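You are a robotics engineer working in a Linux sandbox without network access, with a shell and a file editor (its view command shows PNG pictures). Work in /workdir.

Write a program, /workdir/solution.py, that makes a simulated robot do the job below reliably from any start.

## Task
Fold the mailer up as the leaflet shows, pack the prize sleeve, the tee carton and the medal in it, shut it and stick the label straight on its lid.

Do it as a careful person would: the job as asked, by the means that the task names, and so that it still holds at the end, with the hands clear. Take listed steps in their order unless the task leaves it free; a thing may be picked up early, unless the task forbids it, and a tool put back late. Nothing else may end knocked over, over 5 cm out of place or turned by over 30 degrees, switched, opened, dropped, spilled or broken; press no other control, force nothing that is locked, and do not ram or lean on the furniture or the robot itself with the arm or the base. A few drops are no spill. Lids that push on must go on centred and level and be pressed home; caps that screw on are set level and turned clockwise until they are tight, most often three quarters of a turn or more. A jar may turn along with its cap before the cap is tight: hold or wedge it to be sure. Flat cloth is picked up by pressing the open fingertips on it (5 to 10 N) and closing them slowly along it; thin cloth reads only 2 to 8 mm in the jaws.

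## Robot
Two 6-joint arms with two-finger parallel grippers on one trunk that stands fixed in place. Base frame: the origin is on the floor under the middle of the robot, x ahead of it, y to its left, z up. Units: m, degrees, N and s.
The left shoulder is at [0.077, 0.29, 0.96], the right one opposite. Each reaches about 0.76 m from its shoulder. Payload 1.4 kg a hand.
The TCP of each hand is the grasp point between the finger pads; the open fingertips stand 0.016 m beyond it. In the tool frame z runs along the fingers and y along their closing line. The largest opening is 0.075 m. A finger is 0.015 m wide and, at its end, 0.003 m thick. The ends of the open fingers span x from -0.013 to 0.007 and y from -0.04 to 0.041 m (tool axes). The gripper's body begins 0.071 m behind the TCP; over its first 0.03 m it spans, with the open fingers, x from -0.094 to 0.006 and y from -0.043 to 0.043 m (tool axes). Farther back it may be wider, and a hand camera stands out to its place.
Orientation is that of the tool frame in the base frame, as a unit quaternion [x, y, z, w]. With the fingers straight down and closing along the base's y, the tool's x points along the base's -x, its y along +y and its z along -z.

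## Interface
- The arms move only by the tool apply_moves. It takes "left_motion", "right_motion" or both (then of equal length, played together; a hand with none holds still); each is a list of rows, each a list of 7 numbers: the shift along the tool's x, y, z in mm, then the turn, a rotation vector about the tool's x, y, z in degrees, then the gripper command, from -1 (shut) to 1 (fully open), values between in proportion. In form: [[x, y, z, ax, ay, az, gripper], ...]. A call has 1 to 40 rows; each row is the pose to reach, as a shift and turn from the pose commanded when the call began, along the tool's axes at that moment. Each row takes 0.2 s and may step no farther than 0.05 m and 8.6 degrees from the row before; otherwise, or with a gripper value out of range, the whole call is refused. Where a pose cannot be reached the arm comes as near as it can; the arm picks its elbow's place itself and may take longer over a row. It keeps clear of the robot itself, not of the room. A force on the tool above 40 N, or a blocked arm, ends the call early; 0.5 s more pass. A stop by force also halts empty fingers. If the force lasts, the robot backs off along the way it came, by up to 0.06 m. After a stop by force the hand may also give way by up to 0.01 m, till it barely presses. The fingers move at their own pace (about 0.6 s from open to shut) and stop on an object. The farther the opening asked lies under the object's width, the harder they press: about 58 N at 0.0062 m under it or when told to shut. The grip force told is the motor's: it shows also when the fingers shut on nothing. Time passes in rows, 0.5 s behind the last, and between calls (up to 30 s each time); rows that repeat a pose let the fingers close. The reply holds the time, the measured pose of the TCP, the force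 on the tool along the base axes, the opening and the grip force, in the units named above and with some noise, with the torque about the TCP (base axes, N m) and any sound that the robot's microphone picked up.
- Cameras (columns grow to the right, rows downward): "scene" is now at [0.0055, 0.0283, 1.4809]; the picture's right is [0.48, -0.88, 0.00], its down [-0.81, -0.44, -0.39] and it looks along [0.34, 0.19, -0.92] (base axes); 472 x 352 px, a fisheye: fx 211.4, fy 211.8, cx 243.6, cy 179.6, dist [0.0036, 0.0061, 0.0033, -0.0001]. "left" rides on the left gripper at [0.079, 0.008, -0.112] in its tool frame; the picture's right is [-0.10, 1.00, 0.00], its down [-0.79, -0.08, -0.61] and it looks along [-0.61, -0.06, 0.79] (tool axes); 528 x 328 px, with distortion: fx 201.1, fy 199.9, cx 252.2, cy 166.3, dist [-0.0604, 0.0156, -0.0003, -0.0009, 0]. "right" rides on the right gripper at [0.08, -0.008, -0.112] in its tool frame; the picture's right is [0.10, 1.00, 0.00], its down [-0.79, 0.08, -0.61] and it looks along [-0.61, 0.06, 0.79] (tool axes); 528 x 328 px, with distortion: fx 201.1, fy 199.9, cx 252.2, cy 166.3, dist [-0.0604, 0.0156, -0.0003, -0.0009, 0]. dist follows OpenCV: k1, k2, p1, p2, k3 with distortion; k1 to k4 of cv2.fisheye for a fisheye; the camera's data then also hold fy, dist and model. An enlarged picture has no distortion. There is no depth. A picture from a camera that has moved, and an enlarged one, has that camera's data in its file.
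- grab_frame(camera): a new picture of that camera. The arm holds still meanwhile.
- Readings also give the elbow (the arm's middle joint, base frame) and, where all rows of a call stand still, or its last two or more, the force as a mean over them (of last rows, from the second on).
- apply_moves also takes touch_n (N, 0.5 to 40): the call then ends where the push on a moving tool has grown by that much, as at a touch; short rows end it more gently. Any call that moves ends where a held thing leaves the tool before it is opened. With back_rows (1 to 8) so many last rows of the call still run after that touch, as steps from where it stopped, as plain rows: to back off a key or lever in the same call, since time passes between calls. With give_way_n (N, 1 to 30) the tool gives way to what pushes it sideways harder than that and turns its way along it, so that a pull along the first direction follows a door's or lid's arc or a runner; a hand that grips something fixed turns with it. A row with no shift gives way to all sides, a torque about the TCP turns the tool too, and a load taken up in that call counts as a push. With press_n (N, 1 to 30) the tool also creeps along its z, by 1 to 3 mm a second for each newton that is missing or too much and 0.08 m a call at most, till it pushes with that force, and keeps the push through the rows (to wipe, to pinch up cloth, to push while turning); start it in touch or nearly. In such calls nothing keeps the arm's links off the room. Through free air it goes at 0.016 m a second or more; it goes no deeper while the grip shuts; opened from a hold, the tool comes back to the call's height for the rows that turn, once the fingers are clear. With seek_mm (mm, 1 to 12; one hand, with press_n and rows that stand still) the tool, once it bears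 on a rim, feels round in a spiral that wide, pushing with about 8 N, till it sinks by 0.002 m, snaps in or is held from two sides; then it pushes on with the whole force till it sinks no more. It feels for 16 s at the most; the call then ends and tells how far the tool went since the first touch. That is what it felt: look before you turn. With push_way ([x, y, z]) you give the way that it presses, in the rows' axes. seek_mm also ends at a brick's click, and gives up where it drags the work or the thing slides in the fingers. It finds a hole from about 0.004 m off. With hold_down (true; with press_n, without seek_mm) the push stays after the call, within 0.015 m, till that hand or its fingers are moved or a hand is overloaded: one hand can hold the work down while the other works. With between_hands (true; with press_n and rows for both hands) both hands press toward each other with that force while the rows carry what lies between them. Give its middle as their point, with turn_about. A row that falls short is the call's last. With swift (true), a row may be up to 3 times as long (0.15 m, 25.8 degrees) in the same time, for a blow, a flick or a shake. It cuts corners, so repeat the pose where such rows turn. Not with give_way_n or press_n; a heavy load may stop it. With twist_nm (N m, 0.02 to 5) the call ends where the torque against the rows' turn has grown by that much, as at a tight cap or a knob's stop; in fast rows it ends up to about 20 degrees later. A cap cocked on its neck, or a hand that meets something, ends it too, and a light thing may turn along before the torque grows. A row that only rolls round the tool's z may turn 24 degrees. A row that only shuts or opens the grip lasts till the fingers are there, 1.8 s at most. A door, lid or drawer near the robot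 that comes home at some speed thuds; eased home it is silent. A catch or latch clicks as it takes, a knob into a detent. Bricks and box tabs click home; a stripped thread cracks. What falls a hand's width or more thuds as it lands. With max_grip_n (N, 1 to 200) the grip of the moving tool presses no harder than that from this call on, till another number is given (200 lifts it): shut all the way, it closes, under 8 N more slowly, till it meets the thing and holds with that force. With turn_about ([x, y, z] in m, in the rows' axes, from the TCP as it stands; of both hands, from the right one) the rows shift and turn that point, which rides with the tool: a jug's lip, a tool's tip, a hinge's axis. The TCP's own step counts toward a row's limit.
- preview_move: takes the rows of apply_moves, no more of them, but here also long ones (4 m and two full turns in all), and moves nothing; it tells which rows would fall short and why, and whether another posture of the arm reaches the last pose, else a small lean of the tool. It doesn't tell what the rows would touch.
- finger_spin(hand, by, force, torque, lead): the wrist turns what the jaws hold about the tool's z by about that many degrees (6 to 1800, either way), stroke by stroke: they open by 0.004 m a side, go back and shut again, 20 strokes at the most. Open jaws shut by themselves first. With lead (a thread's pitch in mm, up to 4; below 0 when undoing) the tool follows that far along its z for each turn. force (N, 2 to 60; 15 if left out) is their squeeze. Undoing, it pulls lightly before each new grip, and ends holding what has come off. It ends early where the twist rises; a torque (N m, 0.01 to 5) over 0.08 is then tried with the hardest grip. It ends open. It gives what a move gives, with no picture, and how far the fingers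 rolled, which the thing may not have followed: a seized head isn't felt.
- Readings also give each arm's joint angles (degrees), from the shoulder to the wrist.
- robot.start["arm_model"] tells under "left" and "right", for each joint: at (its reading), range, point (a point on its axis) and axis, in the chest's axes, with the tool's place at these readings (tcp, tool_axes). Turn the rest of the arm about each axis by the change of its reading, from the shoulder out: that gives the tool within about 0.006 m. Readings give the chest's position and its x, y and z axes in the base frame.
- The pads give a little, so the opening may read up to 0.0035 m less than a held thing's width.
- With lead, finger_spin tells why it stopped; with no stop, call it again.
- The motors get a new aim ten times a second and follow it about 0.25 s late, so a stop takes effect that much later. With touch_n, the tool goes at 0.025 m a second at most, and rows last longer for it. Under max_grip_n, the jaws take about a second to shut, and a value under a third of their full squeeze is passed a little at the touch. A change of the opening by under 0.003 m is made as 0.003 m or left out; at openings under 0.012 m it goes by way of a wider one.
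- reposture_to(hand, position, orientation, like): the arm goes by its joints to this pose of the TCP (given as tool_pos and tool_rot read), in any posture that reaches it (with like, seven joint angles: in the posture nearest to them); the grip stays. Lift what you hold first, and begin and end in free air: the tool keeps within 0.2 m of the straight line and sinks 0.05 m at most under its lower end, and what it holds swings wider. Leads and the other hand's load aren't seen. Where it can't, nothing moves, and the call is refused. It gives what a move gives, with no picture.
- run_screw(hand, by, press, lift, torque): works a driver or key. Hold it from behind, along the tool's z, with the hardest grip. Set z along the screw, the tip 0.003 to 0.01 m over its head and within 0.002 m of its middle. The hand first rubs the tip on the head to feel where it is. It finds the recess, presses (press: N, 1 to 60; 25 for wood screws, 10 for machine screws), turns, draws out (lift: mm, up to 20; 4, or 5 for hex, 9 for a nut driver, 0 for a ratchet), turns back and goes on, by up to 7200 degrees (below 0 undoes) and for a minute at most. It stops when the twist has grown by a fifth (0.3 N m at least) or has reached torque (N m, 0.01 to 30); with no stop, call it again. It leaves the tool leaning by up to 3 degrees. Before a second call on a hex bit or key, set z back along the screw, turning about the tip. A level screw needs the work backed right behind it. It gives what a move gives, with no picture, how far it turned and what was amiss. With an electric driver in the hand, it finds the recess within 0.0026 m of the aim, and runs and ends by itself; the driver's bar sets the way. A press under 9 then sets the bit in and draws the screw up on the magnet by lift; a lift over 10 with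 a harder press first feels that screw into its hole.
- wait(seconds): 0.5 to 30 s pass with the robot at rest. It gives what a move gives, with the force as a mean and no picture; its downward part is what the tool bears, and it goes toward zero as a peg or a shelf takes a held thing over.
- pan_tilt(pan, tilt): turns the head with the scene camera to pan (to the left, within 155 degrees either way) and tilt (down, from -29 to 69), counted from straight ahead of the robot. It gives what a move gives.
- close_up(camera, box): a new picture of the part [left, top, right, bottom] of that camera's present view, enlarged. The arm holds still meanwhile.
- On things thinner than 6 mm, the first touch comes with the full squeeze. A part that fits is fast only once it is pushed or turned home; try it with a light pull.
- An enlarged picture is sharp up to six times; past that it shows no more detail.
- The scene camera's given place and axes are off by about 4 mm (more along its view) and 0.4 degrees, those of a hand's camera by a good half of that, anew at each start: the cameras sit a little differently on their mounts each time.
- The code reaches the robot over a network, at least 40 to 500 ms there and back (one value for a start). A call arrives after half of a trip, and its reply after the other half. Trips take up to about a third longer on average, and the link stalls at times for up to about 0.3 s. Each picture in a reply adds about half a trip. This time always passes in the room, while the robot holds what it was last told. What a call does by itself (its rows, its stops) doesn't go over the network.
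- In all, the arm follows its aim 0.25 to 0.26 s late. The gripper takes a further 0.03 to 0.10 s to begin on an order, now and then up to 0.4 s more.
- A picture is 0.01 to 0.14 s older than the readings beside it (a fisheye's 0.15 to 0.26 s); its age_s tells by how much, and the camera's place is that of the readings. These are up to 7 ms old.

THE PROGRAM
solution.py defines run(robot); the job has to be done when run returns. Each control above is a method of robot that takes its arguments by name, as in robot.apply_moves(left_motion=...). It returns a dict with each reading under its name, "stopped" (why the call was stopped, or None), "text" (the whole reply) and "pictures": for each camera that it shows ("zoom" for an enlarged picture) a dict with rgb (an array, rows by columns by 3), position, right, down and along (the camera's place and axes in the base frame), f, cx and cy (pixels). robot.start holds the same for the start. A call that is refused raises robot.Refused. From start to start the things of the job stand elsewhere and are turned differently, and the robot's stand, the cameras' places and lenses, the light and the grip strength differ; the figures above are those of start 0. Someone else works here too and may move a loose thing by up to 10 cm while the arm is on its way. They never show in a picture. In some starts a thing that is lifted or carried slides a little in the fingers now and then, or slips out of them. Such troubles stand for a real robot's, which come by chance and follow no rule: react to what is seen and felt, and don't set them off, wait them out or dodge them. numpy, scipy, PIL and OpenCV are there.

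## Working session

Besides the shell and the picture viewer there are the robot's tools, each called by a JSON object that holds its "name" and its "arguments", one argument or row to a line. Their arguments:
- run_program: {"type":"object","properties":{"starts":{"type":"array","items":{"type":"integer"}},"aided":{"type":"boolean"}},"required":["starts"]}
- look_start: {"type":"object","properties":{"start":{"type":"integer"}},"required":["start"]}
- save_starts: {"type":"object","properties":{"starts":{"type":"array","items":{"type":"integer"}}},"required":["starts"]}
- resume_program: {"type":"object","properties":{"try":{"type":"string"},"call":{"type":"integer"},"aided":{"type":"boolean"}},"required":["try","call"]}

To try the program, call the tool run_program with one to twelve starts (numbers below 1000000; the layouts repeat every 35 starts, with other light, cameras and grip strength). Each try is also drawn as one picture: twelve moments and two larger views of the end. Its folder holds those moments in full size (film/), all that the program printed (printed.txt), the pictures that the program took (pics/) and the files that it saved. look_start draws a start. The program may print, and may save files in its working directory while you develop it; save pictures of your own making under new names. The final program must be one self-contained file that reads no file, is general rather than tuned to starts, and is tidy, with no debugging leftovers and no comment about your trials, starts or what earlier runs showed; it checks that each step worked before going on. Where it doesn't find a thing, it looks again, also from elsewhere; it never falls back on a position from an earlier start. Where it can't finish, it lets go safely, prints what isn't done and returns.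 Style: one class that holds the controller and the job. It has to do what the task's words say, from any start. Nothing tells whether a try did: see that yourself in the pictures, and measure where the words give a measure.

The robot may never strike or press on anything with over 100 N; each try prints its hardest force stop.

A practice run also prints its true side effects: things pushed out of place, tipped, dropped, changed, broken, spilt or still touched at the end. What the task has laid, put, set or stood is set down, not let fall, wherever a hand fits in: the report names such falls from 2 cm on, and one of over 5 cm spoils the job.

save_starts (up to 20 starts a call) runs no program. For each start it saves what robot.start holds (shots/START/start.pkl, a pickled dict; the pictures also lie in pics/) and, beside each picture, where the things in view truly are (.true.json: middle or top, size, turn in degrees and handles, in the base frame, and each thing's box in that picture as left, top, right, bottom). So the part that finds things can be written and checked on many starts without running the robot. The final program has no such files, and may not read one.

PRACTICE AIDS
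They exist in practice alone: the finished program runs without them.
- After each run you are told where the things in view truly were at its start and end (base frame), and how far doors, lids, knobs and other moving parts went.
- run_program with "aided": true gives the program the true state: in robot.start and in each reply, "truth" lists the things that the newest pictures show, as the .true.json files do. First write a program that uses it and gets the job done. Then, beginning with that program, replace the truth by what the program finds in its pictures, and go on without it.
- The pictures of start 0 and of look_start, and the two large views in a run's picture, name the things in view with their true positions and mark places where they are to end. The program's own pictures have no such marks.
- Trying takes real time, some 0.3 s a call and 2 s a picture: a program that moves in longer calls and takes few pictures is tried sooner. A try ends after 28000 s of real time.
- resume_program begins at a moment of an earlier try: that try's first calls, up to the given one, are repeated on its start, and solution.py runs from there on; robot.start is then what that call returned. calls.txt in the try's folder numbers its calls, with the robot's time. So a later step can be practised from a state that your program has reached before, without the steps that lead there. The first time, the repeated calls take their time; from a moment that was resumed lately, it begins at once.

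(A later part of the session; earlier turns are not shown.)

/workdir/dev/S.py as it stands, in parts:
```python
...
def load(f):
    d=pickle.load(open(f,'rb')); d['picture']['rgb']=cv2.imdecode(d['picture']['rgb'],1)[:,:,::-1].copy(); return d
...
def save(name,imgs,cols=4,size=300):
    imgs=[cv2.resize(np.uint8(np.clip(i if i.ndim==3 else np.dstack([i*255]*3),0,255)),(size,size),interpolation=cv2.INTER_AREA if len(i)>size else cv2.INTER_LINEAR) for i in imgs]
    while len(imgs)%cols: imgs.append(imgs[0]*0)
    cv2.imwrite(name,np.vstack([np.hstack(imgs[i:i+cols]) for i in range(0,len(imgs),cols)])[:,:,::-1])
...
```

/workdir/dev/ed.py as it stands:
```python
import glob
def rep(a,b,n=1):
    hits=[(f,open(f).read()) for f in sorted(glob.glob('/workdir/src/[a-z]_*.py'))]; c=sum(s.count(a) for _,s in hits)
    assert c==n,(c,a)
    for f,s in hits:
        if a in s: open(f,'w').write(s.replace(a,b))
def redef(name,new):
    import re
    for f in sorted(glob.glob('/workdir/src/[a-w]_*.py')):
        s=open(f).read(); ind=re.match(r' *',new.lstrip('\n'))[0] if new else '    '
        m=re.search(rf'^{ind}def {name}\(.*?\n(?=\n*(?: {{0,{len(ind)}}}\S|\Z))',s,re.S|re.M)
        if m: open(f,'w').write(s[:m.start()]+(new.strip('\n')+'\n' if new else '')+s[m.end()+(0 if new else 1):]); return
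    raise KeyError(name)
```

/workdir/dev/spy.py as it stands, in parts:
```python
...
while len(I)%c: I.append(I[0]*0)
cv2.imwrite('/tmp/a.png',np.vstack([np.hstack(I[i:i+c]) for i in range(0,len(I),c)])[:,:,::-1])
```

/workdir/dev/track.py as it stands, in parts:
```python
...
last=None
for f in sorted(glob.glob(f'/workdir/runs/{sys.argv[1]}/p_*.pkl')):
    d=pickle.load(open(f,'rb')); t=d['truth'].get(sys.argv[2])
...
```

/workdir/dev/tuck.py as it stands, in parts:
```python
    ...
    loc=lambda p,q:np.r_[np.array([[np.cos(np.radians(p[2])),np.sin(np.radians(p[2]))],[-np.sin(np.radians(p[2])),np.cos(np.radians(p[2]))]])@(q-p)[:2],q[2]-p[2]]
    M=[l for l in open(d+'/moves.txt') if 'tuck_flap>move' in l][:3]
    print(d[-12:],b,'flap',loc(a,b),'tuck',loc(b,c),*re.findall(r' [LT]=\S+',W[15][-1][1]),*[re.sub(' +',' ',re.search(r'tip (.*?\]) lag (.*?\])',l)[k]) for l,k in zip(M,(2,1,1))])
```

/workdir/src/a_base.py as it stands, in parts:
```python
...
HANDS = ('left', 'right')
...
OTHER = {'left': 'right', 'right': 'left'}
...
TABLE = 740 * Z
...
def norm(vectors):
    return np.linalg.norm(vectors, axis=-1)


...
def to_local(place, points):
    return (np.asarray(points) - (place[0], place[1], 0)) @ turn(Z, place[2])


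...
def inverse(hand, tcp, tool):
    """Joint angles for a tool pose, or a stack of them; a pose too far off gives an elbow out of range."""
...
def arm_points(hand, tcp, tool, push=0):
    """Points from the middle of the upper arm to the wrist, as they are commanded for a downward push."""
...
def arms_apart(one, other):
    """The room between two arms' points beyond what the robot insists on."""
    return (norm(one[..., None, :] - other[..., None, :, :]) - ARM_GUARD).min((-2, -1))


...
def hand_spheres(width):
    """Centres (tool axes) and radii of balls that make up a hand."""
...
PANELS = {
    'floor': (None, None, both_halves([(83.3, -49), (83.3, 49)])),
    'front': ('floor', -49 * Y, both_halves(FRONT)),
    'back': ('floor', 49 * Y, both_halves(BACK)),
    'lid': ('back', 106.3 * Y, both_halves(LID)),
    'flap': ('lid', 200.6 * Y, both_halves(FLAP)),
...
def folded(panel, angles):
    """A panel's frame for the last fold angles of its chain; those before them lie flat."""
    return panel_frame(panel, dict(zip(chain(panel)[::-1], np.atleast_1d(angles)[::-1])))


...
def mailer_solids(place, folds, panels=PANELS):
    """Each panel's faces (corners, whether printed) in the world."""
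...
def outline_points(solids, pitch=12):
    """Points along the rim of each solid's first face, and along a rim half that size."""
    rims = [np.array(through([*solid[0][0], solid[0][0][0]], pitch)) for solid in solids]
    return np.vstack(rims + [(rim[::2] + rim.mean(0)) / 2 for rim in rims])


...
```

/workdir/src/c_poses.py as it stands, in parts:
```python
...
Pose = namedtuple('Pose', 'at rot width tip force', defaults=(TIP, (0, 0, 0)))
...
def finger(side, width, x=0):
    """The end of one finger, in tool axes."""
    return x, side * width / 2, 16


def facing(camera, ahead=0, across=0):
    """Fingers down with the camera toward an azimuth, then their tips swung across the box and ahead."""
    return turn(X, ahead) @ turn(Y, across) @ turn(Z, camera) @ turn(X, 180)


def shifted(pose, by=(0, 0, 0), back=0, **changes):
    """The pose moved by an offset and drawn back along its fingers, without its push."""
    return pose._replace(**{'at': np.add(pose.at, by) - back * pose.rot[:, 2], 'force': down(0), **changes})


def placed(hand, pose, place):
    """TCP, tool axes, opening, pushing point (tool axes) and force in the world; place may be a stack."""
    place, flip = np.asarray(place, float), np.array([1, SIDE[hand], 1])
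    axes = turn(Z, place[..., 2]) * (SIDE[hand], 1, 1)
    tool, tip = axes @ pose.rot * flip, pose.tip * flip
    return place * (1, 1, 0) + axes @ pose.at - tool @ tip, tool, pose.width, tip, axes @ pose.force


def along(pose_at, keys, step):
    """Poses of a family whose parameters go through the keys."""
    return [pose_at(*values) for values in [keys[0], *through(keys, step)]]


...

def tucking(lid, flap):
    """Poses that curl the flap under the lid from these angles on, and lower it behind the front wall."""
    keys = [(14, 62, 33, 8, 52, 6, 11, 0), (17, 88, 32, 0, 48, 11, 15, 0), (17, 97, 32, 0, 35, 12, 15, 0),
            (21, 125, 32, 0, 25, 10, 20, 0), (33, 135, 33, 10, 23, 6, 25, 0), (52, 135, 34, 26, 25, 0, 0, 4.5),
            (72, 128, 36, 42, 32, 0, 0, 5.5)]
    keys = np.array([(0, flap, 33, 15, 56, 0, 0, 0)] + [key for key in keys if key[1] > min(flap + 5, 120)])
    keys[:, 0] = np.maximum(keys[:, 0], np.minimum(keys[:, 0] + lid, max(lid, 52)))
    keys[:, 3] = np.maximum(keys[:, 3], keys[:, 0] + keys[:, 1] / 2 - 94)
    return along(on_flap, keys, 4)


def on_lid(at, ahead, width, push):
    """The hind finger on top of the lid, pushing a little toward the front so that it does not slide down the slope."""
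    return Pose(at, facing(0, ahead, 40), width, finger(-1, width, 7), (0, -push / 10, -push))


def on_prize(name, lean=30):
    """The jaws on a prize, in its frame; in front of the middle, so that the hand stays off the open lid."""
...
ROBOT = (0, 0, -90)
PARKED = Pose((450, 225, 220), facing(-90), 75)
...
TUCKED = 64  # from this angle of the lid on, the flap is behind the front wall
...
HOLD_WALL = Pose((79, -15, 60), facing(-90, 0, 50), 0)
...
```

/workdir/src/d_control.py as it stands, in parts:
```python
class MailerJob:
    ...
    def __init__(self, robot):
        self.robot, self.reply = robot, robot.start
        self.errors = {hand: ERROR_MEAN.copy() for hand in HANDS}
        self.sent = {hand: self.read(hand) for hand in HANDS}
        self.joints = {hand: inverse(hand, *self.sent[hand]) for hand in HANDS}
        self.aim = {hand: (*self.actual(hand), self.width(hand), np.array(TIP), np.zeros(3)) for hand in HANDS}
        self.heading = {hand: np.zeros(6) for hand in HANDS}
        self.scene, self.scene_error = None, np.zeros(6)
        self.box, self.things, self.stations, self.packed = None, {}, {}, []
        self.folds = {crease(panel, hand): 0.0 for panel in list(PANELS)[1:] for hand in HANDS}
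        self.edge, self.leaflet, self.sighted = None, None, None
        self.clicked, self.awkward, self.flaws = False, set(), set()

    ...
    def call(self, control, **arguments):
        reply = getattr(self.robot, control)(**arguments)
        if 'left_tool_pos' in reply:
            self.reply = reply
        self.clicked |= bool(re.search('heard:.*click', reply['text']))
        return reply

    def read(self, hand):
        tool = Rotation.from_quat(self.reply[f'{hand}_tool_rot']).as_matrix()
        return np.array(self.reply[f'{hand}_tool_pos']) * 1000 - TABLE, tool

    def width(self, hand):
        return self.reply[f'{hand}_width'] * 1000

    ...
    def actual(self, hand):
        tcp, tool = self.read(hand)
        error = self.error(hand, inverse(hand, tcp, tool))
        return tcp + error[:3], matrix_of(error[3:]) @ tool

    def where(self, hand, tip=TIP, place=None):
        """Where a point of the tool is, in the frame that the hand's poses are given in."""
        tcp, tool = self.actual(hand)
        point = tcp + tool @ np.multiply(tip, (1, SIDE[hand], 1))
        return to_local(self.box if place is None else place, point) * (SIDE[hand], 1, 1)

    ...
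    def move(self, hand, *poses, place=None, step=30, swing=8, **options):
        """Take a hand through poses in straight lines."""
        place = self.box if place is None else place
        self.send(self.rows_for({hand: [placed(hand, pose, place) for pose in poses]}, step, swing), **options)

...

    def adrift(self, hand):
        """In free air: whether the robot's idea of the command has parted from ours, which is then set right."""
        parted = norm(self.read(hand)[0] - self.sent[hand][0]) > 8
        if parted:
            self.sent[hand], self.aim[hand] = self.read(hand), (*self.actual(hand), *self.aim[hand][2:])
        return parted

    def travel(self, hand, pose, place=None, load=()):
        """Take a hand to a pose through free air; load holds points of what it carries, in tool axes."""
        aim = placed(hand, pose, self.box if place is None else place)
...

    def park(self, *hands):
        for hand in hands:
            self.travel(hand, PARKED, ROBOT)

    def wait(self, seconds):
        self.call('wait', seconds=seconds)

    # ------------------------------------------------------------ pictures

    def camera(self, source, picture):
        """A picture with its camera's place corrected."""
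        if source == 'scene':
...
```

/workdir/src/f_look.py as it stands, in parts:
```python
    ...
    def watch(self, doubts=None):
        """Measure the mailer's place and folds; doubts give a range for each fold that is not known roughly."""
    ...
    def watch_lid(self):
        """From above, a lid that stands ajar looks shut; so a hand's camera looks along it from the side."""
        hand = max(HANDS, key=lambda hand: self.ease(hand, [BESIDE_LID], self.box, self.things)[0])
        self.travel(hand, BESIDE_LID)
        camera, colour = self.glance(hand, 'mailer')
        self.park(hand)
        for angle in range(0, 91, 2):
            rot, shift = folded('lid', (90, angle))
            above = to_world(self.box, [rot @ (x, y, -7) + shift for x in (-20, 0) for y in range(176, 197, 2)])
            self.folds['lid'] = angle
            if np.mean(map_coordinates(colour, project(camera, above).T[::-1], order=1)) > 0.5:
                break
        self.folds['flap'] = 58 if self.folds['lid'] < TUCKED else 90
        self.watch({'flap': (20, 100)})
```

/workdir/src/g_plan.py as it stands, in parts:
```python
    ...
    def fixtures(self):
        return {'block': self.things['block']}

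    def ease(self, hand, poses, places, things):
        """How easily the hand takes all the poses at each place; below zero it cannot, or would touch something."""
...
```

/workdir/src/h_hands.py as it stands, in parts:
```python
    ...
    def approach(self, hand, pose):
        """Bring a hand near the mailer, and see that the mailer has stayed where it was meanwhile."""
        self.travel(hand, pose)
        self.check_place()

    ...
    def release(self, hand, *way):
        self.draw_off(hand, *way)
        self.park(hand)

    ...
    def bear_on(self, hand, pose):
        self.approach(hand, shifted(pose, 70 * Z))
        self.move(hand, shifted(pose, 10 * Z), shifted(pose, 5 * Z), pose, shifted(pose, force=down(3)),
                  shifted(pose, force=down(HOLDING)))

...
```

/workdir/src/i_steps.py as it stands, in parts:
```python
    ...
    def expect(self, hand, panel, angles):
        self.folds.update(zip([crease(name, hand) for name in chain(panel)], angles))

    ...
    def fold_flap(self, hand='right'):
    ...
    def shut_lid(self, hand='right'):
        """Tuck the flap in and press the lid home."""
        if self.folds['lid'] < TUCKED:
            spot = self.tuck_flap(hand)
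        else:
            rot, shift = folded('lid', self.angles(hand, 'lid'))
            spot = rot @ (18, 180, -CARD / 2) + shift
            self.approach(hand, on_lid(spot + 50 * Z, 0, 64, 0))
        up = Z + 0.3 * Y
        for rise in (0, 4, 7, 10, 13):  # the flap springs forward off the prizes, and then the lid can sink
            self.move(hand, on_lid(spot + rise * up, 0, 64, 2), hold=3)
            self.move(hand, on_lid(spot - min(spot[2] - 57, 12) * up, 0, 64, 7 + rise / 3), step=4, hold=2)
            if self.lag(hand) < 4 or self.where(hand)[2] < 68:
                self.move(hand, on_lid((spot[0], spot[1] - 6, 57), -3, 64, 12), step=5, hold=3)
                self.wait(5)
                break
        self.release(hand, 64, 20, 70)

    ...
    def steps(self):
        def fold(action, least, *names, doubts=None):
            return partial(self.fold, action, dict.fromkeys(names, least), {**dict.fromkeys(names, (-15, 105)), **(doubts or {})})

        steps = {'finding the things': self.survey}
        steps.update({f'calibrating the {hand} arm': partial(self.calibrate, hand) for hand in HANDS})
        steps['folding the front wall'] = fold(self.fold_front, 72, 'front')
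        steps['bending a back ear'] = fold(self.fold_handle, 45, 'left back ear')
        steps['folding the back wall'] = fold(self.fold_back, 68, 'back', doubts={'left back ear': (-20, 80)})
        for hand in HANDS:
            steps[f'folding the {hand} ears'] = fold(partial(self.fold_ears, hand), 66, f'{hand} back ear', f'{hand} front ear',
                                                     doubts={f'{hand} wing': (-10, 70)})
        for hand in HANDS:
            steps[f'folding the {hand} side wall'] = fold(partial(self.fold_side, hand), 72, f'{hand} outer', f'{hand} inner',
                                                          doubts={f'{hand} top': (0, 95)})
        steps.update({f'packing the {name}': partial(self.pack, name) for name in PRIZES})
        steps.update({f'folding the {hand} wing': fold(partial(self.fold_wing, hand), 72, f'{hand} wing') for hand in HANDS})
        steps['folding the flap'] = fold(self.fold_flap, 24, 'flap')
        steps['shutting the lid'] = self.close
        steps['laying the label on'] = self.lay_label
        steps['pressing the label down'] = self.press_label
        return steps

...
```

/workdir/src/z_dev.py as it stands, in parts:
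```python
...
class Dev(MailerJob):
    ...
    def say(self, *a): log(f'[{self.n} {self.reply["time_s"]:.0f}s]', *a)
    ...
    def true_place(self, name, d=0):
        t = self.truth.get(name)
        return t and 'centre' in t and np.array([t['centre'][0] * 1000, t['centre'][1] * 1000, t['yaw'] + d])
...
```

```bash
cd /workdir && cp -r src /tmp/src_110 && cat > /tmp/e.py <<'EOF'
exec(open('/workdir/dev/ed.py').read())
rep("""        self.heading = {hand: np.zeros(6) for hand in HANDS}
""","""        self.heading, self.unsure = {hand: np.zeros(6) for hand in HANDS}, set(HANDS)
""")
rep("""            for hand in HANDS:
                unloaded = norm(self.read(hand)[0] - self.sent[hand][0]) < short + 5
                if stop or (f'{hand} hand out of reach' in text and (unloaded or short > 20)):
                    self.sent[hand] = self.read(hand)
""","""            for hand in [hand for hand in HANDS if stop or f'{hand} hand out of reach' in text]:
                self.unsure.add(hand)
                if stop or short > 20 or norm(self.read(hand)[0] - self.sent[hand][0]) < short + 5:
                    self.sent[hand] = self.read(hand)
""")
redef('adrift','''
    def adrift(self, hand):
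        """In free air: whether the robot's idea of the command has parted from ours, which is then set nearly right."""
        parted = norm(self.read(hand)[0] - self.sent[hand][0]) > (8 if hand in self.unsure else 16)
        if parted:
            self.sent[hand], self.aim[hand] = self.read(hand), (*self.actual(hand), *self.aim[hand][2:])
            self.unsure.add(hand)
        return parted
''')
redef('park','''
    def park(self, *hands):
        """Take hands out of the way; there a command that a stop has left unsure is given anew, in absolute terms."""
        for hand in hands:
            self.travel(hand, PARKED, ROBOT)
            if hand in self.unsure:
                tcp, tool = self.sent[hand]
                self.call('reposture_to', hand=hand, position=((tcp + TABLE) / 1000).tolist(),
                          orientation=Rotation.from_matrix(tool).as_quat().tolist(), like=list(self.reply[f'{hand}_joint angles']))
                self.unsure.remove(hand)
''')
redef('tucking','''
def tucking(lid, flap):
    """Poses that curl the flap under the lid from these angles on, and lower it behind the front wall."""
    keys = [(14, 62, 33, 8, 52, 6, 11, 0), (17, 88, 32, 0, 48, 11, 15, 0), (17, 97, 32, 0, 35, 12, 15, 0),
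            (21, 125, 32, 0, 25, 10, 20, 0), (33, 135, 33, 10, 23, 6, 25, 0), (52, 135, 34, 26, 25, 0, 0, 4.5),
            (72, 128, 36, 42, 32, 0, 0, 5.5)]
    keys = np.array([(0, flap, 33, 15, 56, 0, 0, 0)] + [key for key in keys if key[1] > min(flap + 5, 120)])
    keys[:, 0] = np.maximum(keys[:, 0], np.minimum(keys[:, 0] + lid, 52))
    keys[:, 3] = np.maximum(keys[:, 3], keys[:, 0] + keys[:, 1] / 2 - 94)
    return along(on_flap, keys, 4)


def under_flap(lid, gap):
    """The shut fingers reach from the side under the flap of a lid that stands open."""
    rot, shift = folded('flap', (90, lid, 45))
    return Pose(rot @ (48, 226, 8 + gap) + shift, facing(-90, 0, 68), 0)
''')
redef('tuck_flap','''
    def reopen(self, hand='right'):
        """Push a lid whose flap has missed the box upright again."""
        path = along(under_flap, [(self.folds['lid'], 16), (self.folds['lid'], 0), (-32, 0)], 5)
        self.bear_on(OTHER[hand], HOLD_WALL)
        self.approach(hand, shifted(path[0], back=75))
        self.move(hand, *path, step=15)
        self.wait(8)
        self.move(hand, *along(under_flap, [(-32, 0), (5, 8)], 5), shifted(under_flap(5, 8), back=75))
        self.expect(hand, 'flap', (90, 0, 45))
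        self.park(hand)
        self.release(OTHER[hand], 0, 0, 70)
        self.watch({'lid': (-20, 60), 'flap': (0, 80)})
        self.fold_flap()
        self.watch({'flap': (0, 80)})

    def tuck_flap(self, hand):
        """Curl the flap in behind the front wall; gives the spot where the hind finger then holds the lid."""
        path = tucking(self.folds['lid'], self.folds['flap'])
        if self.HOLD:
            self.bear_on(OTHER[hand], HOLD_WALL)
        self.approach(hand, shifted(path[0], (70, -10, 35)))
        self.move(hand, shifted(path[0], (30, 5, 28)), shifted(path[0], (0, 4, 10)), path[0], step=12, hold=1, max_grip_n=20)
        self.expect(hand, 'flap', (90, 90, 90))
        self.move(hand, *path, hold=2)
        spot = self.where(hand, finger(-1, 32, 7)) - 2 * Z
        self.move(hand, *along(partial(on_lid, spot), [(42, 32, 5), (10, 40, 4), (0, 64, 4)], 6), hold=2)
        if self.HOLD:
            self.release(OTHER[hand], 0, 0, 70)
        return spot
''')
rep("""        if self.folds['lid'] < TUCKED:
            spot = self.tuck_flap(hand)
""","""        if 20 < self.folds['lid'] < TUCKED:
            self.reopen()
        if self.folds['lid'] < TUCKED:
            spot = self.tuck_flap(hand)
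""")
rep("""        self.folds['flap'] = 58 if self.folds['lid'] < TUCKED else 90
        self.watch({'flap': (20, 100)})
""","""        self.folds['flap'] = 50 if self.folds['lid'] < TUCKED else 90
        self.watch()
""")
EOF
python3 /tmp/e.py
cat > src/x8.py <<'EOF'
Dev.HOLD = False
_restore = Dev.restore
def restore(self, blob): _restore(self, blob); self.unsure = set()
Dev.restore = restore
_reopen = Dev.reopen
def reopen(self): self.unsure = set(HANDS); self.HOLD = True; _reopen(self)
Dev.reopen = reopen
EOF
cat > /tmp/t.py <<'EOF'
exec(open('dev/S.py').read())
j=restore('110_start157',552); j.things=j.fixtures()
places=np.array([(405,40,-78),(446,70,-73),(390,0,-90),(435,0,-84),(475,0,-84),(405,-20,-96)],float)
for rot in [(-90,0,68),(-90,15,62),(-90,30,55),(0,0,68),(0,25,58),(-45,25,58)]:
  print(rot)
  for a in ((62,16),(36,16),(0,0),(-32,0)):
    p=under_flap(*a)._replace(rot=facing(*rot)); ps=[p,shifted(p,back=75*(a[0]>=0))]
    print('  ',a,p.at,j.ease('right',ps,places,{}),'block',j.ease('right',ps,places[:2],j.things),inverse('right',*placed('right',p,places[1])[:2]).round())
print(j.ease('left',[HOLD_WALL],places,{}))
EOF
python3 /tmp/t.py
```

```text
(-90, 0, 68)
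   (62, 16) [ 48.  -51.5  72.5] [9. 9. 9. 9. 9. 9.] block [1.5 2.2] [20. 60. 76. 36. 22.  8.]
   (36, 16) [ 48.  -35.3 115.2] [9. 9. 9. 9. 9. 9.] block [9. 9.] [20. 59. 68. 46. 22.  7.]
   (0, 0) [ 48.   25.4 165.3] [  9.  -14.3   9.    9.  -10.5   9. ] block [  9.  -14.3] [20. 84.  6. 84. 22.  7.]
   (-32, 0) [ 48.   85.5 161.6] [  9.  -64.    9.    9.  -32.6   9. ] block [  9. -64.] [ 19. 110. -44. 108.  22.   6.]
(-90, 15, 62)
   (62, 16) [ 48.  -51.5  72.5] [9. 9. 9. 9. 9. 9.] block [9. 9.] [21. 50. 92. 16. 29.  8.]
   (36, 16) [ 48.  -35.3 115.2] [9. 9. 9. 9. 9. 9.] block [9. 9.] [21. 47. 85. 26. 29.  8.]
   (0, 0) [ 48.   25.4 165.3] [9. 9. 9. 9. 9. 9.] block [9. 9.] [21. 59. 51. 49. 29.  7.]
   (-32, 0) [ 48.   85.5 161.6] [  9.  -31.8   9.    9.    6.2   9. ] block [  9.  -31.8] [ 20.  91. -12.  80.  29.   6.]
(-90, 30, 55)
   (62, 16) [ 48.  -51.5  72.5] [9.  9.  8.8 9.  9.  7. ] block [9. 9.] [ 23.  40. 108.  -5.  38.   8.]
   (36, 16) [ 48.  -35.3 115.2] [9. 9. 9. 9. 9. 9.] block [9. 9.] [ 23.  37. 102.   5.  38.   8.]
   (0, 0) [ 48.   25.4 165.3] [9. 9. 9. 9. 9. 9.] block [9. 9.] [22. 44. 76. 24. 38.  7.]
   (-32, 0) [ 48.   85.5 161.6] [9. 9. 9. 9. 9. 9.] block [9. 9.] [22. 63. 42. 40. 37.  6.]
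(0, 0, 68)
   (62, 16) [ 48.  -51.5  72.5] [9. 9. 9. 9. 9. 9.] block [ 9.  -9.7] [ 22.  46.  95.  26.  23. -76.]
   (36, 16) [ 48.  -35.3 115.2] [9. 9. 9. 9. 9. 9.] block [ 9.  -3.2] [ 22.  44.  87.  37.  23. -76.]
   (0, 0) [ 48.   25.4 165.3] [  9.  -14.6   9.    9.    9.    9. ] block [  9.  -14.6] [ 22.  56.  53.  60.  22. -78.]
   (-32, 0) [ 48.   85.5 161.6] [  9.  -29.5   9.    9.    9.    9. ] block [  9.  -29.5] [ 21.  88. -10.  91.  22. -79.]
(0, 25, 58)
   (62, 16) [ 48.  -51.5  72.5] [9.  9.  3.4 9.  9.  0. ] block [ 9.  -8.6] [ 26.  33. 120.  -9.  37. -76.]
   (36, 16) [ 48.  -35.3 115.2] [9.  9.  9.  9.  9.  8.5] block [9. 9.] [ 26.  29. 113.   2.  37. -76.]
   (0, 0) [ 48.   25.4 165.3] [9. 9. 9. 9. 9. 9.] block [9. 9.] [ 25.  35.  89.  20.  36. -78.]
   (-32, 0) [ 48.   85.5 161.6] [9. 9. 9. 9. 9. 9.] block [9. 9.] [ 24.  49.  65.  31.  35. -79.]
(-45, 25, 58)
   (62, 16) [ 48.  -51.5  72.5] [9.  9.  9.  9.  9.  7.5] block [9. 9.] [ 25.  37. 110.  -2.  36. -33.]
   (36, 16) [ 48.  -35.3 115.2] [9. 9. 9. 9. 9. 9.] block [9. 9.] [ 24.  34. 103.   8.  36. -33.]
   (0, 0) [ 48.   25.4 165.3] [9. 9. 9. 9. 9. 9.] block [9. 9.] [ 24.  42.  76.  28.  35. -35.]
   (-32, 0) [ 48.   85.5 161.6] [9. 9. 9. 9. 9. 9.] block [9. 9.] [ 23.  60.  44.  43.  35. -36.]
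[9. 9. 9. 9. 9. 9.]
```

```bash
cd /workdir && cat > /tmp/t.py <<'EOF'
exec(open('dev/S.py').read())
j=restore('110_start157',552); j.things=j.fixtures()
places=np.array([(405,40,-78),(446,70,-73),(390,0,-90),(435,0,-84),(475,0,-84),(415,-20,-96)],float)
A=((60,14),(36,14),(10,0),(-32,0)); trees=[cKDTree(outline_points(mailer_solids((0,0,0),dict(j.folds,lid=a[0],flap=45),[p for p in PANELS if p!='flap']),4)) for a in A]
hold=arm_points('left',*placed('left',HOLD_WALL,places)[:2],12); c,r=hand_spheres(0); res=[]
for x,reach in ((10,234),(30,232),(45,228)):
  for rot in product((-90,-135,180,-45),(30,45,55,62),(0,15,30,45,55)):
    R=facing(*rot); dip=np.degrees(np.arcsin(-R[2,2]))
    if dip>36: continue
    e=[];g=[];s=[]
    for a,t in zip(A,trees):
        ro,sh=folded('flap',(90,a[0],45)); p=Pose(ro@(x,reach,8+a[1])+sh,R,0)
        ps=[p,shifted(p,back=45*(a[0]>=0))]
        e.append(j.ease('right',ps,places,{})); tcp,tool=placed('right',p,(0,0,0))[:2]; g.append((t.query(tcp+c@tool.T)[0]-r).min())
        s.append(arms_apart(arm_points('right',*placed('right',p,places)[:2]),hold).min())
    res.append((np.min(e),min(g),min(s),x,rot,round(dip),np.min(e,0)))
for q in sorted(res,key=lambda q:-min(q[0],q[1]/1.2,q[2]/3))[:16]: print(np.array(q[:3]),*q[3:])
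EOF
python3 /tmp/t.py
```

```text
[  9.    9.6 234. ] 10 (-45, 30, 55) 30 [9. 9. 9. 9. 9. 9.]
[  7.7   7.7 253.9] 30 (-45, 30, 55) 30 [9.  9.  7.9 9.  9.  7.7]
[  7.5   4.1 268.8] 45 (-45, 30, 55) 30 [9.  9.  8.  9.  9.  7.5]
[  2.6   3.7 314.3] 45 (180, 30, 55) 30 [9.  9.  5.4 9.  9.  2.6]
[  2.    2.5 251.2] 10 (-90, 45, 55) 24 [9.  9.  2.  9.  9.  2.2]
[  1.6  15.9 167.1] 10 (-45, 55, 30) 30 [7.5 9.  1.6 6.6 9.  5.2]
[  1.   14.2 211.9] 10 (-45, 45, 45) 30 [9.  9.  1.  9.  9.  2.4]
[  1.    0.9 305.3] 45 (-135, 45, 55) 24 [9.  9.  1.8 9.  9.  1. ]
[  0.7   1.4 271.2] 30 (-90, 45, 55) 24 [9.  9.  0.8 9.  9.  0.7]
[  0.4   0.2 286.2] 45 (-90, 45, 55) 24 [9.  9.  0.8 9.  9.  0.4]
[ -0.2  15.8 166.7] 10 (-45, 62, 30) 24 [ 2.8  9.  -0.2  1.9  8.4  2.7]
[ -0.2  15.3 186.9] 30 (-45, 55, 30) 30 [ 5.   9.  -0.2  4.1  9.   2.2]
[ -0.2   1.2 253.1] 10 (-135, 45, 45) 30 [ 9.   9.  -0.2  9.   9.   0.3]
[ -0.2   1.4 266.3] 45 (-90, 45, 45) 30 [ 9.   9.  -0.2  9.   9.  -0.1]
[ -0.3   1.3 299.1] 30 (180, 30, 55) 30 [ 9.   9.   2.8  9.   9.  -0.3]
[ -0.2  -0.6 280.5] 10 (180, 45, 55) 24 [ 9.   9.  -0.2  9.   9.  -0.2]
```

```bash
cd /workdir && cat > /tmp/e.py <<'EOF'
exec(open('/workdir/dev/ed.py').read())
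rep("Pose(rot @ (48, 226, 8 + gap) + shift, facing(-90, 0, 68), 0)","Pose(rot @ (40, 230, 5 + gap) + shift, facing(-45, 30, 55), 0)")
rep("""        path = along(under_flap, [(self.folds['lid'], 16), (self.folds['lid'], 0), (-32, 0)], 5)
        self.bear_on(OTHER[hand], HOLD_WALL)
        self.approach(hand, shifted(path[0], back=75))
        self.move(hand, *path, step=15)
        self.wait(8)
        self.move(hand, *along(under_flap, [(-32, 0), (5, 8)], 5), shifted(under_flap(5, 8), back=75))
""","""        path = along(under_flap, [(self.folds['lid'], 20), (-32, 0)], 5)
        self.bear_on(OTHER[hand], HOLD_WALL)
        self.approach(hand, shifted(path[0], (70, -20, 15)))
        self.move(hand, shifted(path[0], (40, -10, 0)), *path, step=15)
        self.wait(8)
        self.move(hand, under_flap(0, 10), shifted(under_flap(0, 10), (70, -20, 0)), step=12)
""")
EOF
python3 /tmp/e.py; dev/mk x=x8.py from=110_157:552 stop=17 tries=3
```

```text
(no output)
```

{"name": "resume_program", "arguments": {
  "try": "110_start157",
  "call": 552,
  "aided": true
}}

```text
start 157: the program ran to its end; ended at 1825 s after 122 calls; force stops 0; side effects: none; picture: runs/112_start157/film.png
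truly, at the start (base frame, m): mailer middle [0.467, 0.063, 0.741], turned 16.0 degrees; prize sleeve middle [0.584, 0.356, 0.761], turned 58.0 degrees; mailer inside top [0.466, 0.067, 0.743], turned 16.0 degrees; tee carton middle [0.414, 0.441, 0.749], turned -123.0 degrees; medal middle [0.408, -0.268, 0.749], turned 116.0 degrees; label middle [0.508, -0.14, 0.804], turned -90.0 degrees; mailer left lid wing middle [0.335, 0.184, 0.741], turned to 0.0 degrees (shut 90.0, open 0.0); mailer left back ear middle [0.349, 0.107, 0.741], turned to 0.0 degrees (shut 90.0, open 0.0); mailer lid middle [0.424, 0.21, 0.741], turned to -0.0 degrees (shut 90.0, open 0.0); mailer left wall top middle [0.329, 0.022, 0.741], turned to -0.0 degrees (shut 90.0, open 0.0); mailer left inner wall middle [0.299, 0.014, 0.741], turned to -0.0 degrees (shut 90.0, open 0.0); mailer left outer wall middle [0.36, 0.031, 0.741], turned to -0.0 degrees (shut 90.0, open 0.0); mailer tuck flap middle [0.404, 0.279, 0.741], turned to -0.0 degrees (shut 90.0, open 0.0); mailer back wall middle [0.445, 0.137, 0.741], turned to -0.0 degrees (shut 90.0, open 0.0); mailer left front ear middle [0.391, -0.039, 0.741], turned to -0.0 degrees (shut 90.0, open 0.0); mailer right lid wing middle [0.513, 0.236, 0.741], turned to 0.0 degrees (shut 90.0, open 0.0)
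truly, at the end (base frame, m): mailer middle [0.448, 0.051, 0.741], turned -72.0 degrees; prize sleeve middle [0.439, 0.09, 0.764], turned 17.0 degrees; tee carton middle [0.464, 0.031, 0.752], turned -162.0 degrees; medal middle [0.464, 0.04, 0.77], turned -162.0 degrees; label middle [0.508, -0.14, 0.804], turned -90.0 degrees; mailer left wall top middle [0.424, 0.128, 0.798], turned to 94.7 degrees (shut 90.0, open 0.0); mailer left lid wing middle [0.424, 0.12, 0.808], turned to 88.0 degrees (shut 90.0, open 0.0); mailer left front ear middle [0.398, 0.119, 0.768], turned to 89.4 degrees (shut 90.0, open 0.0); mailer left outer wall middle [0.423, 0.131, 0.77], turned to 89.5 degrees (shut 90.0, open 0.0); mailer left inner wall middle [0.425, 0.124, 0.77], turned to 84.6 degrees (shut 90.0, open 0.0)
truly, parts that move: mailer left lid wing turns from 90 (shut) to 0 (open) degrees: 0 at the start, -1.5 to 146 on the way, 88 at the end; mailer left back ear turns from 90 (shut) to 0 (open) degrees: 0 at the start, -7.7 to 138.7 on the way, 89.4 at the end; mailer lid turns from 90 (shut) to 0 (open) degrees: -0 at the start, -30 to 89 on the way, 55.9 at the end; mailer left wall top turns from 90 (shut) to 0 (open) degrees: -0 at the start, -0 to 105.1 on the way, 94.7 at the end; mailer left inner wall turns from 90 (shut) to 0 (open) degrees: -0 at the start, -1.6 to 109.9 on the way, 84.6 at the end; mailer left outer wall turns from 90 (shut) to 0 (open) degrees: -0 at the start, -0.9 to 90.4 on the way, 89.5 at the end; mailer tuck flap turns from 90 (shut) to 0 (open) degrees: -0 at the start, -10.7 to 105.5 on the way, 25.3 at the end; mailer back wall turns from 90 (shut) to 0 (open) degrees: -0 at the start, -0 to 139.3 on the way, 90.1 at the end
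retry 569 shutting the lid : the lid stands ajar
retry 624 shutting the lid : the lid stands ajar
retry 674 shutting the lid : the lid stands ajar
halt at 16
```

```bash
cd /workdir; W=110 dev/lg 112_start157 552 680; grep -E "tuck_flap>move|reopen>move|reopen>wait|flap>bend" runs/112_start157/moves.txt | sed -E 's/close>shut_lid>//' | cut -c1-210; grep -h "fold_flap>bend>wait" runs/1{09,10}_*/moves.txt | cut -c1-150; grep -h "tuck_flap>move" runs/110_start17[01]/moves.txt | cut -c1-150
```

```text
552 == STEP 16 shutting the lid
565 watch [446.5 69.6 -73.6] m0.84 err [-4.5 4.6 -0.6] F=91 B=90 L=35 T=90(60) Lo=87(90) Ro=89 Lt=80(95) Rt=76
569 watch [447. 69.9 -73.6] m0.64 err [-4. 4.9 -0.6] F=91 B=90 L=34 T=50(60) Lo=87 Ro=89 Lt=79(95) Rt=75 Li=92
569 FAILED shutting the lid : the lid stands ajar
569 == STEP 16 shutting the lid
583 watch [448.8 71.8 -71.9] m0.87 err [-4.2 4.8 0.1] F=90 B=88 T=41 Lo=87 Ro=89 Lt=79(95) Rt=75 Li=93(84) Ri=
588 grip close>shut_lid>reopen>flap>stage>take>clamp left 9.1
589 grip close>shut_lid>reopen>flap>stage>carry left 9.1
592 watch [409.5 42.4 -76.2] m0.86 err [-3.5 5.4 -0.2] F=90 B=86 T=45 Lo=87 Ro=89 Lt=78(93) Rt=75 Li=93(86) Ri
596 grip close>shut_lid>reopen>flap>take>clamp right 2.1
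602 watch [410.7 43.7 -76. ] m0.85 err [-4.3 4.7 -0. ] F=90 B=87 T=35 Lo=87 Ro=89 Lt=78(93) Rt=74 Li=93(86) Ri
620 watch [412. 43.2 -75.4] m0.89 err [-4. 4.2 -0.4] F=91 B=91 L=78 T=90 Lo=87(90) Ro=90 Lt=78(94) Rt=74 Li=93
624 watch [411.7 43.8 -75.4] m0.91 err [-4.3 4.8 -0.4] F=92 B=91 L=56 T=50 Lo=87 Ro=89 Lt=78(94) Rt=74 Li=93(8
624 FAILED shutting the lid : the lid stands ajar
624 == STEP 16 shutting the lid
638 watch [413.4 45.3 -74.4] m0.86 err [-3.6 5.3 -0.4] F=91 B=91 T=51 Lo=87 Ro=90 Lt=77(95) Rt=73 Li=93(84) Ri
643 grip close>shut_lid>reopen>flap>take>clamp right 2.1
649 watch [411.5 44.9 -74.4] m0.82 err [-3.5 4.9 -0.4] F=91 B=87 T=32 Lo=87 Ro=89 Lt=77(95) Rt=73 Li=93(84) Ri
663 ! close>shut_lid>move stopped in row 8 (right hand): the held thing left the tool; the commanded pose is n
669 watch [444.4 55.4 -72.6] m0.88 err [-3.6 4.4 -0.6] F=91 B=89 L=90 T=90 Lo=87(90) Ro=90 Lt=77(95) Rt=73 Li=
674 watch [444.4 55.1 -72.6] m0.83 err [-3.6 4.1 -0.6] F=92 B=90 L=51 T=49 Lo=86(90) Ro=90 Lt=78(95) Rt=72 Li=
674 FAILED shutting the lid : the lid stands ajar
674 END real 461 cpu 9
555 tuck_flap>move r tip [  7.3  43.8 184.9] lag [-3.6  4.7  0.5] w 55.9 F [2. 0. 1.]
556 tuck_flap>move r tip [ 17.6 -47.2  41.4] lag [-22.6  -9.5 -23.4] w 29.6 F [ 1. -0.  1.]
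557 tuck_flap>move r tip [ 19.5 -50.   33. ] lag [-25.2 -11.9 -32. ] w 32.7 F [ 0. -1.  2.]
558 tuck_flap>move r tip [ 24.2 -85.7  27.6] lag [-17.2  -8.5 -13.2] w 63.5 F [-1. -0.  1.]
575 reopen>move l tip [ 83.  -14.7  58.7] lag [-1.   3.6 -1. ] w 0.0 F [-1.  1. 11.] r tip [ 39.8  84.8 169.7] lag [-2.8 -0.5  3.7] w 0.0 F [-4. -1. -0.]
576 reopen>wait l tip [ 82.9 -14.6  58.7] lag [-0.8  3.5 -1. ] w 0.0 F [-2.  0. 11.]
577 reopen>move l tip [ 80.2 -13.9  58.7] lag [ 0.5  1.2 -1.1] w 0.0 F [-1. -1. 12.] r tip [104.2  -4.5 162.8] lag [-3.6  4.9 -0.4] w 0.0 F [ 0.  0. -0.]
597 reopen>fold_flap>bend>move r tip [ 25.7  41.7 149.3] lag [ 3.9  0.4 -1. ] w 2.1 F [-0. -1.  6.]
598 reopen>fold_flap>bend>wait r tip [ 25.7  41.7 149.3] lag [ 3.9  0.4 -1. ] w 2.1 F [-0. -0.  7.]
599 reopen>fold_flap>bend>move r tip [ 26.8  33.9 169.3] lag [ 3.1 -1.   0.7] w 2.1 F [ 0. -0.  0.]
608 tuck_flap>move l tip [ 80.2 -15.9  58.8] lag [-1.2  0.8 -1. ] w 0.0 F [-1.  1. 13.] r tip [ 12.4  53.5 188.6] lag [-0.5  0.  -3.5] w 56.2 F [-2.  0. -0.]
609 tuck_flap>move l tip [ 80.1 -15.6  58.8] lag [-0.9  0.8 -1.1] w 0.0 F [-1. -0. 11.] r tip [ 17.  -39.   66.2] lag [-13.2  -7.6   1.9] w 25.3 F [-0. -0.  2.]
610 tuck_flap>move l tip [ 80.2 -15.3  58.7] lag [-0.7  0.9 -1.1] w 0.0 F [-1.  1. 13.] r tip [  5.5 -41.7  58.8] lag [-20.2   1.9  -7.2] w 31.9 F [-4. -2.  9.]
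611 tuck_flap>move l tip [ 80.1 -15.5  58.8] lag [-0.8  0.8 -1.1] w 0.0 F [-1. -0. 13.] r tip [  5.7 -56.5  63.2] lag [ 1.6 -0.2 -4.2] w 64.0 F [0. 1. 1.]
630 reopen>move l tip [ 81.6 -14.4  58.2] lag [-0.1  2.5 -1.6] w 0.0 F [-1.  2. 14.] r tip [ 46.5  84.3 159.3] lag [-1.5 -6.9 -6.5] w 0.0 F [-4. -1. -1.]
631 reopen>wait l tip [ 81.6 -14.3  58.2] lag [-0.   2.5 -1.6] w 0.0 F [-1.  0. 12.]
632 reopen>move l tip [ 78.  -12.9  57.9] lag [ 2.  -0.6 -2. ] w 0.0 F [ 0. -3. 10.] r tip [109.5  -3.3 162.3] lag [-1.1  0.3 -0.8] w 0.0 F [1. 1. 0.]
644 reopen>fold_flap>bend>move r tip [ 24.6  41.6 148.8] lag [ 3.6  1.4 -1.7] w 2.1 F [ 0. -1.  7.]
645 reopen>fold_flap>bend>wait r tip [ 24.6  41.6 148.8] lag [ 3.6  1.4 -1.7] w 2.1 F [-0. -1.  7.]
646 reopen>fold_flap>bend>move r tip [ 26.3  31.5 167.6] lag [ 0.7 -1.1 -0.9] w 2.1 F [-0. -0. -1.]
655 tuck_flap>move l tip [ 80.8 -15.4  59. ] lag [-0.9  1.5 -0.8] w 0.0 F [ 1.  1. 13.] r tip [ 12.3  53.4 192.1] lag [-1.1  0.  -0.8] w 55.9 F [1. 0. 0.]
656 tuck_flap>move l tip [ 80.7 -15.2  59. ] lag [-0.8  1.5 -0.9] w 0.0 F [-0.  2. 12.] r tip [ 15.2  24.7 134.9] lag [45.5  9.9 68.5] w 41.6 F [-0. -5. 11.]
657 tuck_flap>move l tip [ 80.7 -15.1  59. ] lag [-0.7  1.5 -0.9] w 0.0 F [-0.  1. 12.] r tip [ 15.2  21.1 129.1] lag [39.6  8.5 60. ] w 41.8 F [ 0. -6. 12.]
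658 tuck_flap>move l tip [ 80.7 -15.2  59. ] lag [-0.8  1.5 -0.9] w 0.0 F [-1.  1. 13.] r tip [ 15.2  -0.4 147.5] lag [-2.  -0.2  5. ] w 63.8 F [-2. -1.  4.]
503 fold_flap>bend>wait r tip [ 18.8  36.4 156.8] lag [-1.2  6.1  7.6] w 2.4 F [-0. -0.  7.]
480 fold_flap>bend>wait r tip [ 19.3  35.8 155.6] lag [-2.7  5.   6. ] w 2.3 F [-1. -1.  4.]
559 fold_flap>bend>wait r tip [ 16.3  46.1 153.7] lag [8.1 9.  4.1] w 2.2 F [ 0. -0.  7.]
484 fold_flap>bend>wait r tip [ 19.8  35.9 156.5] lag [-1.6  5.   7.1] w 2.2 F [-1. -0.  3.]
478 fold_flap>bend>wait r tip [ 20.8  36.1 157.6] lag [-1.4  4.   8.3] w 2.2 F [-0.  0.  4.]
480 fold_flap>bend>wait r tip [ 20.5  35.4 152.8] lag [-2.9  3.7  2.7] w 2.1 F [-2. -0.  3.]
509 fold_flap>bend>wait r tip [ 21.   37.5 158.7] lag [-0.2  3.9  9.1] w 2.1 F [-0. -1.  3.]
506 fold_flap>bend>wait r tip [ 19.3  36.6 159.5] lag [-1.8  5.2 10.3] w 2.1 F [-1. -1.  4.]
548 fold_flap>bend>wait r tip [ 19.   38.8 152.6] lag [-0.1  6.   2.4] w 2.3 F [ 0. -1.  8.]
524 fold_flap>bend>wait r tip [ 21.4  40.2 155.5] lag [2.4 3.7 6.1] w 2.0 F [-1. -1.  5.]
477 fold_flap>bend>wait r tip [ 18.2  35.6 156.9] lag [-2.5  6.3  7.4] w 2.0 F [-1. -2.  2.]
458 fold_flap>bend>wait r tip [ 21.7  37.5 157.9] lag [-0.4  3.2  8.4] w 2.3 F [-1. -0.  3.]
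483 fold_flap>bend>wait r tip [ 18.7  38.5 160.4] lag [ 1.5  6.1 11.3] w 2.1 F [-1. -1.  4.]
492 fold_flap>bend>wait r tip [ 23.2  36.2 153.4] lag [-1.5  1.2  3.5] w 2.0 F [-2. -1.  4.]
488 fold_flap>bend>wait r tip [ 18.7  36.4 160. ] lag [-0.5  6.2 10.9] w 2.3 F [-2. -1.  3.]
484 close>shut_lid>tuck_flap>move r tip [  9.8  52.7 194.1] lag [-1.1  2.5  2.6] w 56.4 F [0. 2. 0.]
485 close>shut_lid>tuck_flap>move r tip [  9.6 -29.6  75. ] lag [-5.8  2.4 10.3] w 27.4 F [1. 1. 3.]
486 close>shut_lid>tuck_flap>move r tip [  5.5 -25.9  71.7] lag [-4.8  6.5  5.2] w 32.8 F [-1. -2.  9.]
487 close>shut_lid>tuck_flap>move r tip [ 11.6 -57.9  69.2] lag [-13.7  -7.  -11.8] w 64.0 F [-1.  0.  1.]
465 close>shut_lid>tuck_flap>move r tip [ 13.7  52.5 192.6] lag [-1.4 -1.1  0.9] w 55.7 F [ 0. -0. -0.]
466 close>shut_lid>tuck_flap>move r tip [ 14.  -21.8  77.9] lag [ 1.9 -1.1 13.1] w 27.4 F [2. 1. 3.]
467 close>shut_lid>tuck_flap>move r tip [ 12.3 -17.7  72.3] lag [3.6 0.7 5.6] w 31.0 F [-1. -2.  9.]
468 close>shut_lid>tuck_flap>move r tip [ 14.7 -29.6  78.6] lag [ 5.2 -1.6 -3.6] w 64.0 F [ 2. -0.  2.]
```

```bash
cd /workdir && cat > src/x8.py <<'EOF'
Dev.HOLD = False
_restore = Dev.restore
def restore(self, blob): _restore(self, blob); self.unsure = set(HANDS)
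Dev.restore = restore
def trace(self, hand, pose):
    self.call('grab_frame', camera='left'); T = self.truth
    L, F = (T.get(n, {}).get('now', np.nan) for n in ('mailer lid', 'mailer tuck flap')); p = self.true_place('mailer')
    if p is None: p = self.true_place('mailer left outer wall')
    if getattr(self, 'p0', None) is None: self.p0 = p
    box = self.box + (p - self.p0 if p is not None else 0)
    w = self.width(hand); a, b = (self.where(hand, finger(s, w, 7), box) for s in (1, -1))
    rot, shift = folded('flap', (90.8, L, F)); r2, s2 = folded('lid', (90.8, L))
    self.say(f'L={L:.0f} T={F:.0f} w={w:.0f}/{pose.width:.0f} box', to_local(self.box, box * (1, 1, 0))[:2], 'front on flap', (a - shift) @ rot - (0, 200.6, 0), 'hind on lid', (b - s2) @ r2 - (0, 200.6, 0), 'lag', a - pose.at, 'push', pose.force)
Dev.trace = trace
def _run(self, hand='right'):
    self.park(*HANDS)
    path = tucking(self.folds['lid'], self.folds['flap'])
    self.travel('left', Pose((170, -10, 100), facing(0, 0, 45), 75))
    self.approach(hand, shifted(path[0], (70, -10, 35)))
    self.move(hand, shifted(path[0], (30, 5, 28)), shifted(path[0], (0, 4, 10)), path[0], step=12, hold=1, max_grip_n=20)
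    self.trace(hand, path[0])
    for i in range(0, len(path), 3):
        self.move(hand, *path[i:i + 3]); self.trace(hand, path[i:i + 3][-1])
Dev.run = _run
EOF
dev/mk x=x8.py from=110_157:552; cat > dev/side.py <<'EOF'
import sys; sys.path.insert(0,'/workdir/dev')
from S import *
ims=[]
for f in sorted(glob.glob(f'/workdir/runs/{sys.argv[1]}/p_*.pkl')):
    d=load(f)
    if d['source']=='left': im=np.ascontiguousarray(d['picture']['rgb'][::-1,::-1][60:290,170:390]); cv2.putText(im,f[-8:-4],(3,12),0,.4,(255,255,0)); ims.append(im)
a=int(sys.argv[2]) if sys.argv[2:] else 0
save('/tmp/a.png',ims[a:a+15],5,300)
EOF
```

```text
(no output)
```

{"name": "resume_program", "arguments": {
  "try": "110_start157",
  "call": 552,
  "aided": true
}}

```text
start 157: the program ran to its end; ended at 1506 s after 35 calls; force stops 0; side effects: pz box lid is still touched; pz box flap is still touched; picture: runs/113_start157/film.png
truly, at the start (base frame, m): mailer middle [0.467, 0.063, 0.741], turned 16.0 degrees; prize sleeve middle [0.584, 0.356, 0.761], turned 58.0 degrees; mailer inside top [0.466, 0.067, 0.743], turned 16.0 degrees; tee carton middle [0.414, 0.441, 0.749], turned -123.0 degrees; medal middle [0.408, -0.268, 0.749], turned 116.0 degrees; label middle [0.508, -0.14, 0.804], turned -90.0 degrees; mailer left lid wing middle [0.335, 0.184, 0.741], turned to 0.0 degrees (shut 90.0, open 0.0); mailer left back ear middle [0.349, 0.107, 0.741], turned to 0.0 degrees (shut 90.0, open 0.0); mailer lid middle [0.424, 0.21, 0.741], turned to -0.0 degrees (shut 90.0, open 0.0); mailer left wall top middle [0.329, 0.022, 0.741], turned to -0.0 degrees (shut 90.0, open 0.0); mailer left inner wall middle [0.299, 0.014, 0.741], turned to -0.0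 degrees (shut 90.0, open 0.0); mailer left outer wall middle [0.36, 0.031, 0.741], turned to -0.0 degrees (shut 90.0, open 0.0); mailer tuck flap middle [0.404, 0.279, 0.741], turned to -0.0 degrees (shut 90.0, open 0.0); mailer back wall middle [0.445, 0.137, 0.741], turned to -0.0 degrees (shut 90.0, open 0.0); mailer left front ear middle [0.391, -0.039, 0.741], turned to -0.0 degrees (shut 90.0, open 0.0); mailer right lid wing middle [0.513, 0.236, 0.741], turned to 0.0 degrees (shut 90.0, open 0.0)
truly, at the end (base frame, m): mailer middle [0.428, 0.05, 0.741], turned -78.0 degrees; prize sleeve middle [0.423, 0.086, 0.764], turned 12.0 degrees; mailer inside top [0.432, 0.051, 0.743], turned -78.0 degrees; tee carton middle [0.442, 0.027, 0.752], turned -168.0 degrees; medal middle [0.43, 0.03, 0.77], turned -168.0 degrees; label middle [0.508, -0.14, 0.804], turned -90.0 degrees; mailer tuck flap middle [0.393, 0.042, 0.811], turned to 119.1 degrees (shut 90.0, open 0.0); mailer lid middle [0.432, 0.051, 0.817], turned to 65.2 degrees (shut 90.0, open 0.0); mailer front wall middle [0.38, 0.039, 0.77], turned to 89.5 degrees (shut 90.0, open 0.0); mailer right lid wing middle [0.44, -0.022, 0.799], turned to 88.3 degrees (shut 90.0, open 0.0); mailer right wall top middle [0.445, -0.028, 0.798], turned to 94.0 degrees (shut 90.0, open 0.0); mailer right front ear middle [0.418, -0.034, 0.769], turned to 89.4 degrees (shut 90.0, open 0.0); mailer right inner wall middle [0.445, -0.025, 0.77], turned to 85.3 degrees (shut 90.0, open 0.0); mailer right outer wall middle [0.446, -0.032, 0.77], turned to 89.5 degrees (shut 90.0, open 0.0); mailer back wall middle [0.475, 0.06, 0.77], turned to 91.3 degrees (shut 90.0, open 0.0); mailer left lid wing middle [0.409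, 0.12, 0.799], turned to 88.3 degrees (shut 90.0, open 0.0)
truly, parts that move: mailer left lid wing turns from 90 (shut) to 0 (open) degrees: 0 at the start, 0 to 88.3 on the way, 88.3 at the end; mailer left back ear turns from 90 (shut) to 0 (open) degrees: 0 at the start, 0 to 0 on the way, 0 at the end; mailer lid turns from 90 (shut) to 0 (open) degrees: -0 at the start, -0 to 65.3 on the way, 65.2 at the end; mailer left wall top turns from 90 (shut) to 0 (open) degrees: -0 at the start, -0 to 94.8 on the way, 94.8 at the end; mailer left inner wall turns from 90 (shut) to 0 (open) degrees: -0 at the start, -0 to 84.4 on the way, 84.4 at the end; mailer left outer wall turns from 90 (shut) to 0 (open) degrees: -0 at the start, -0 to 89.5 on the way, 89.5 at the end; mailer tuck flap turns from 90 (shut) to 0 (open) degrees: -0 at the start, -0 to 127.9 on the way, 119.1 at the end; mailer back wall turns from 90 (shut) to 0 (open) degrees: -0 at the start, -0 to 91.3 on the way, 91.3 at the end
```

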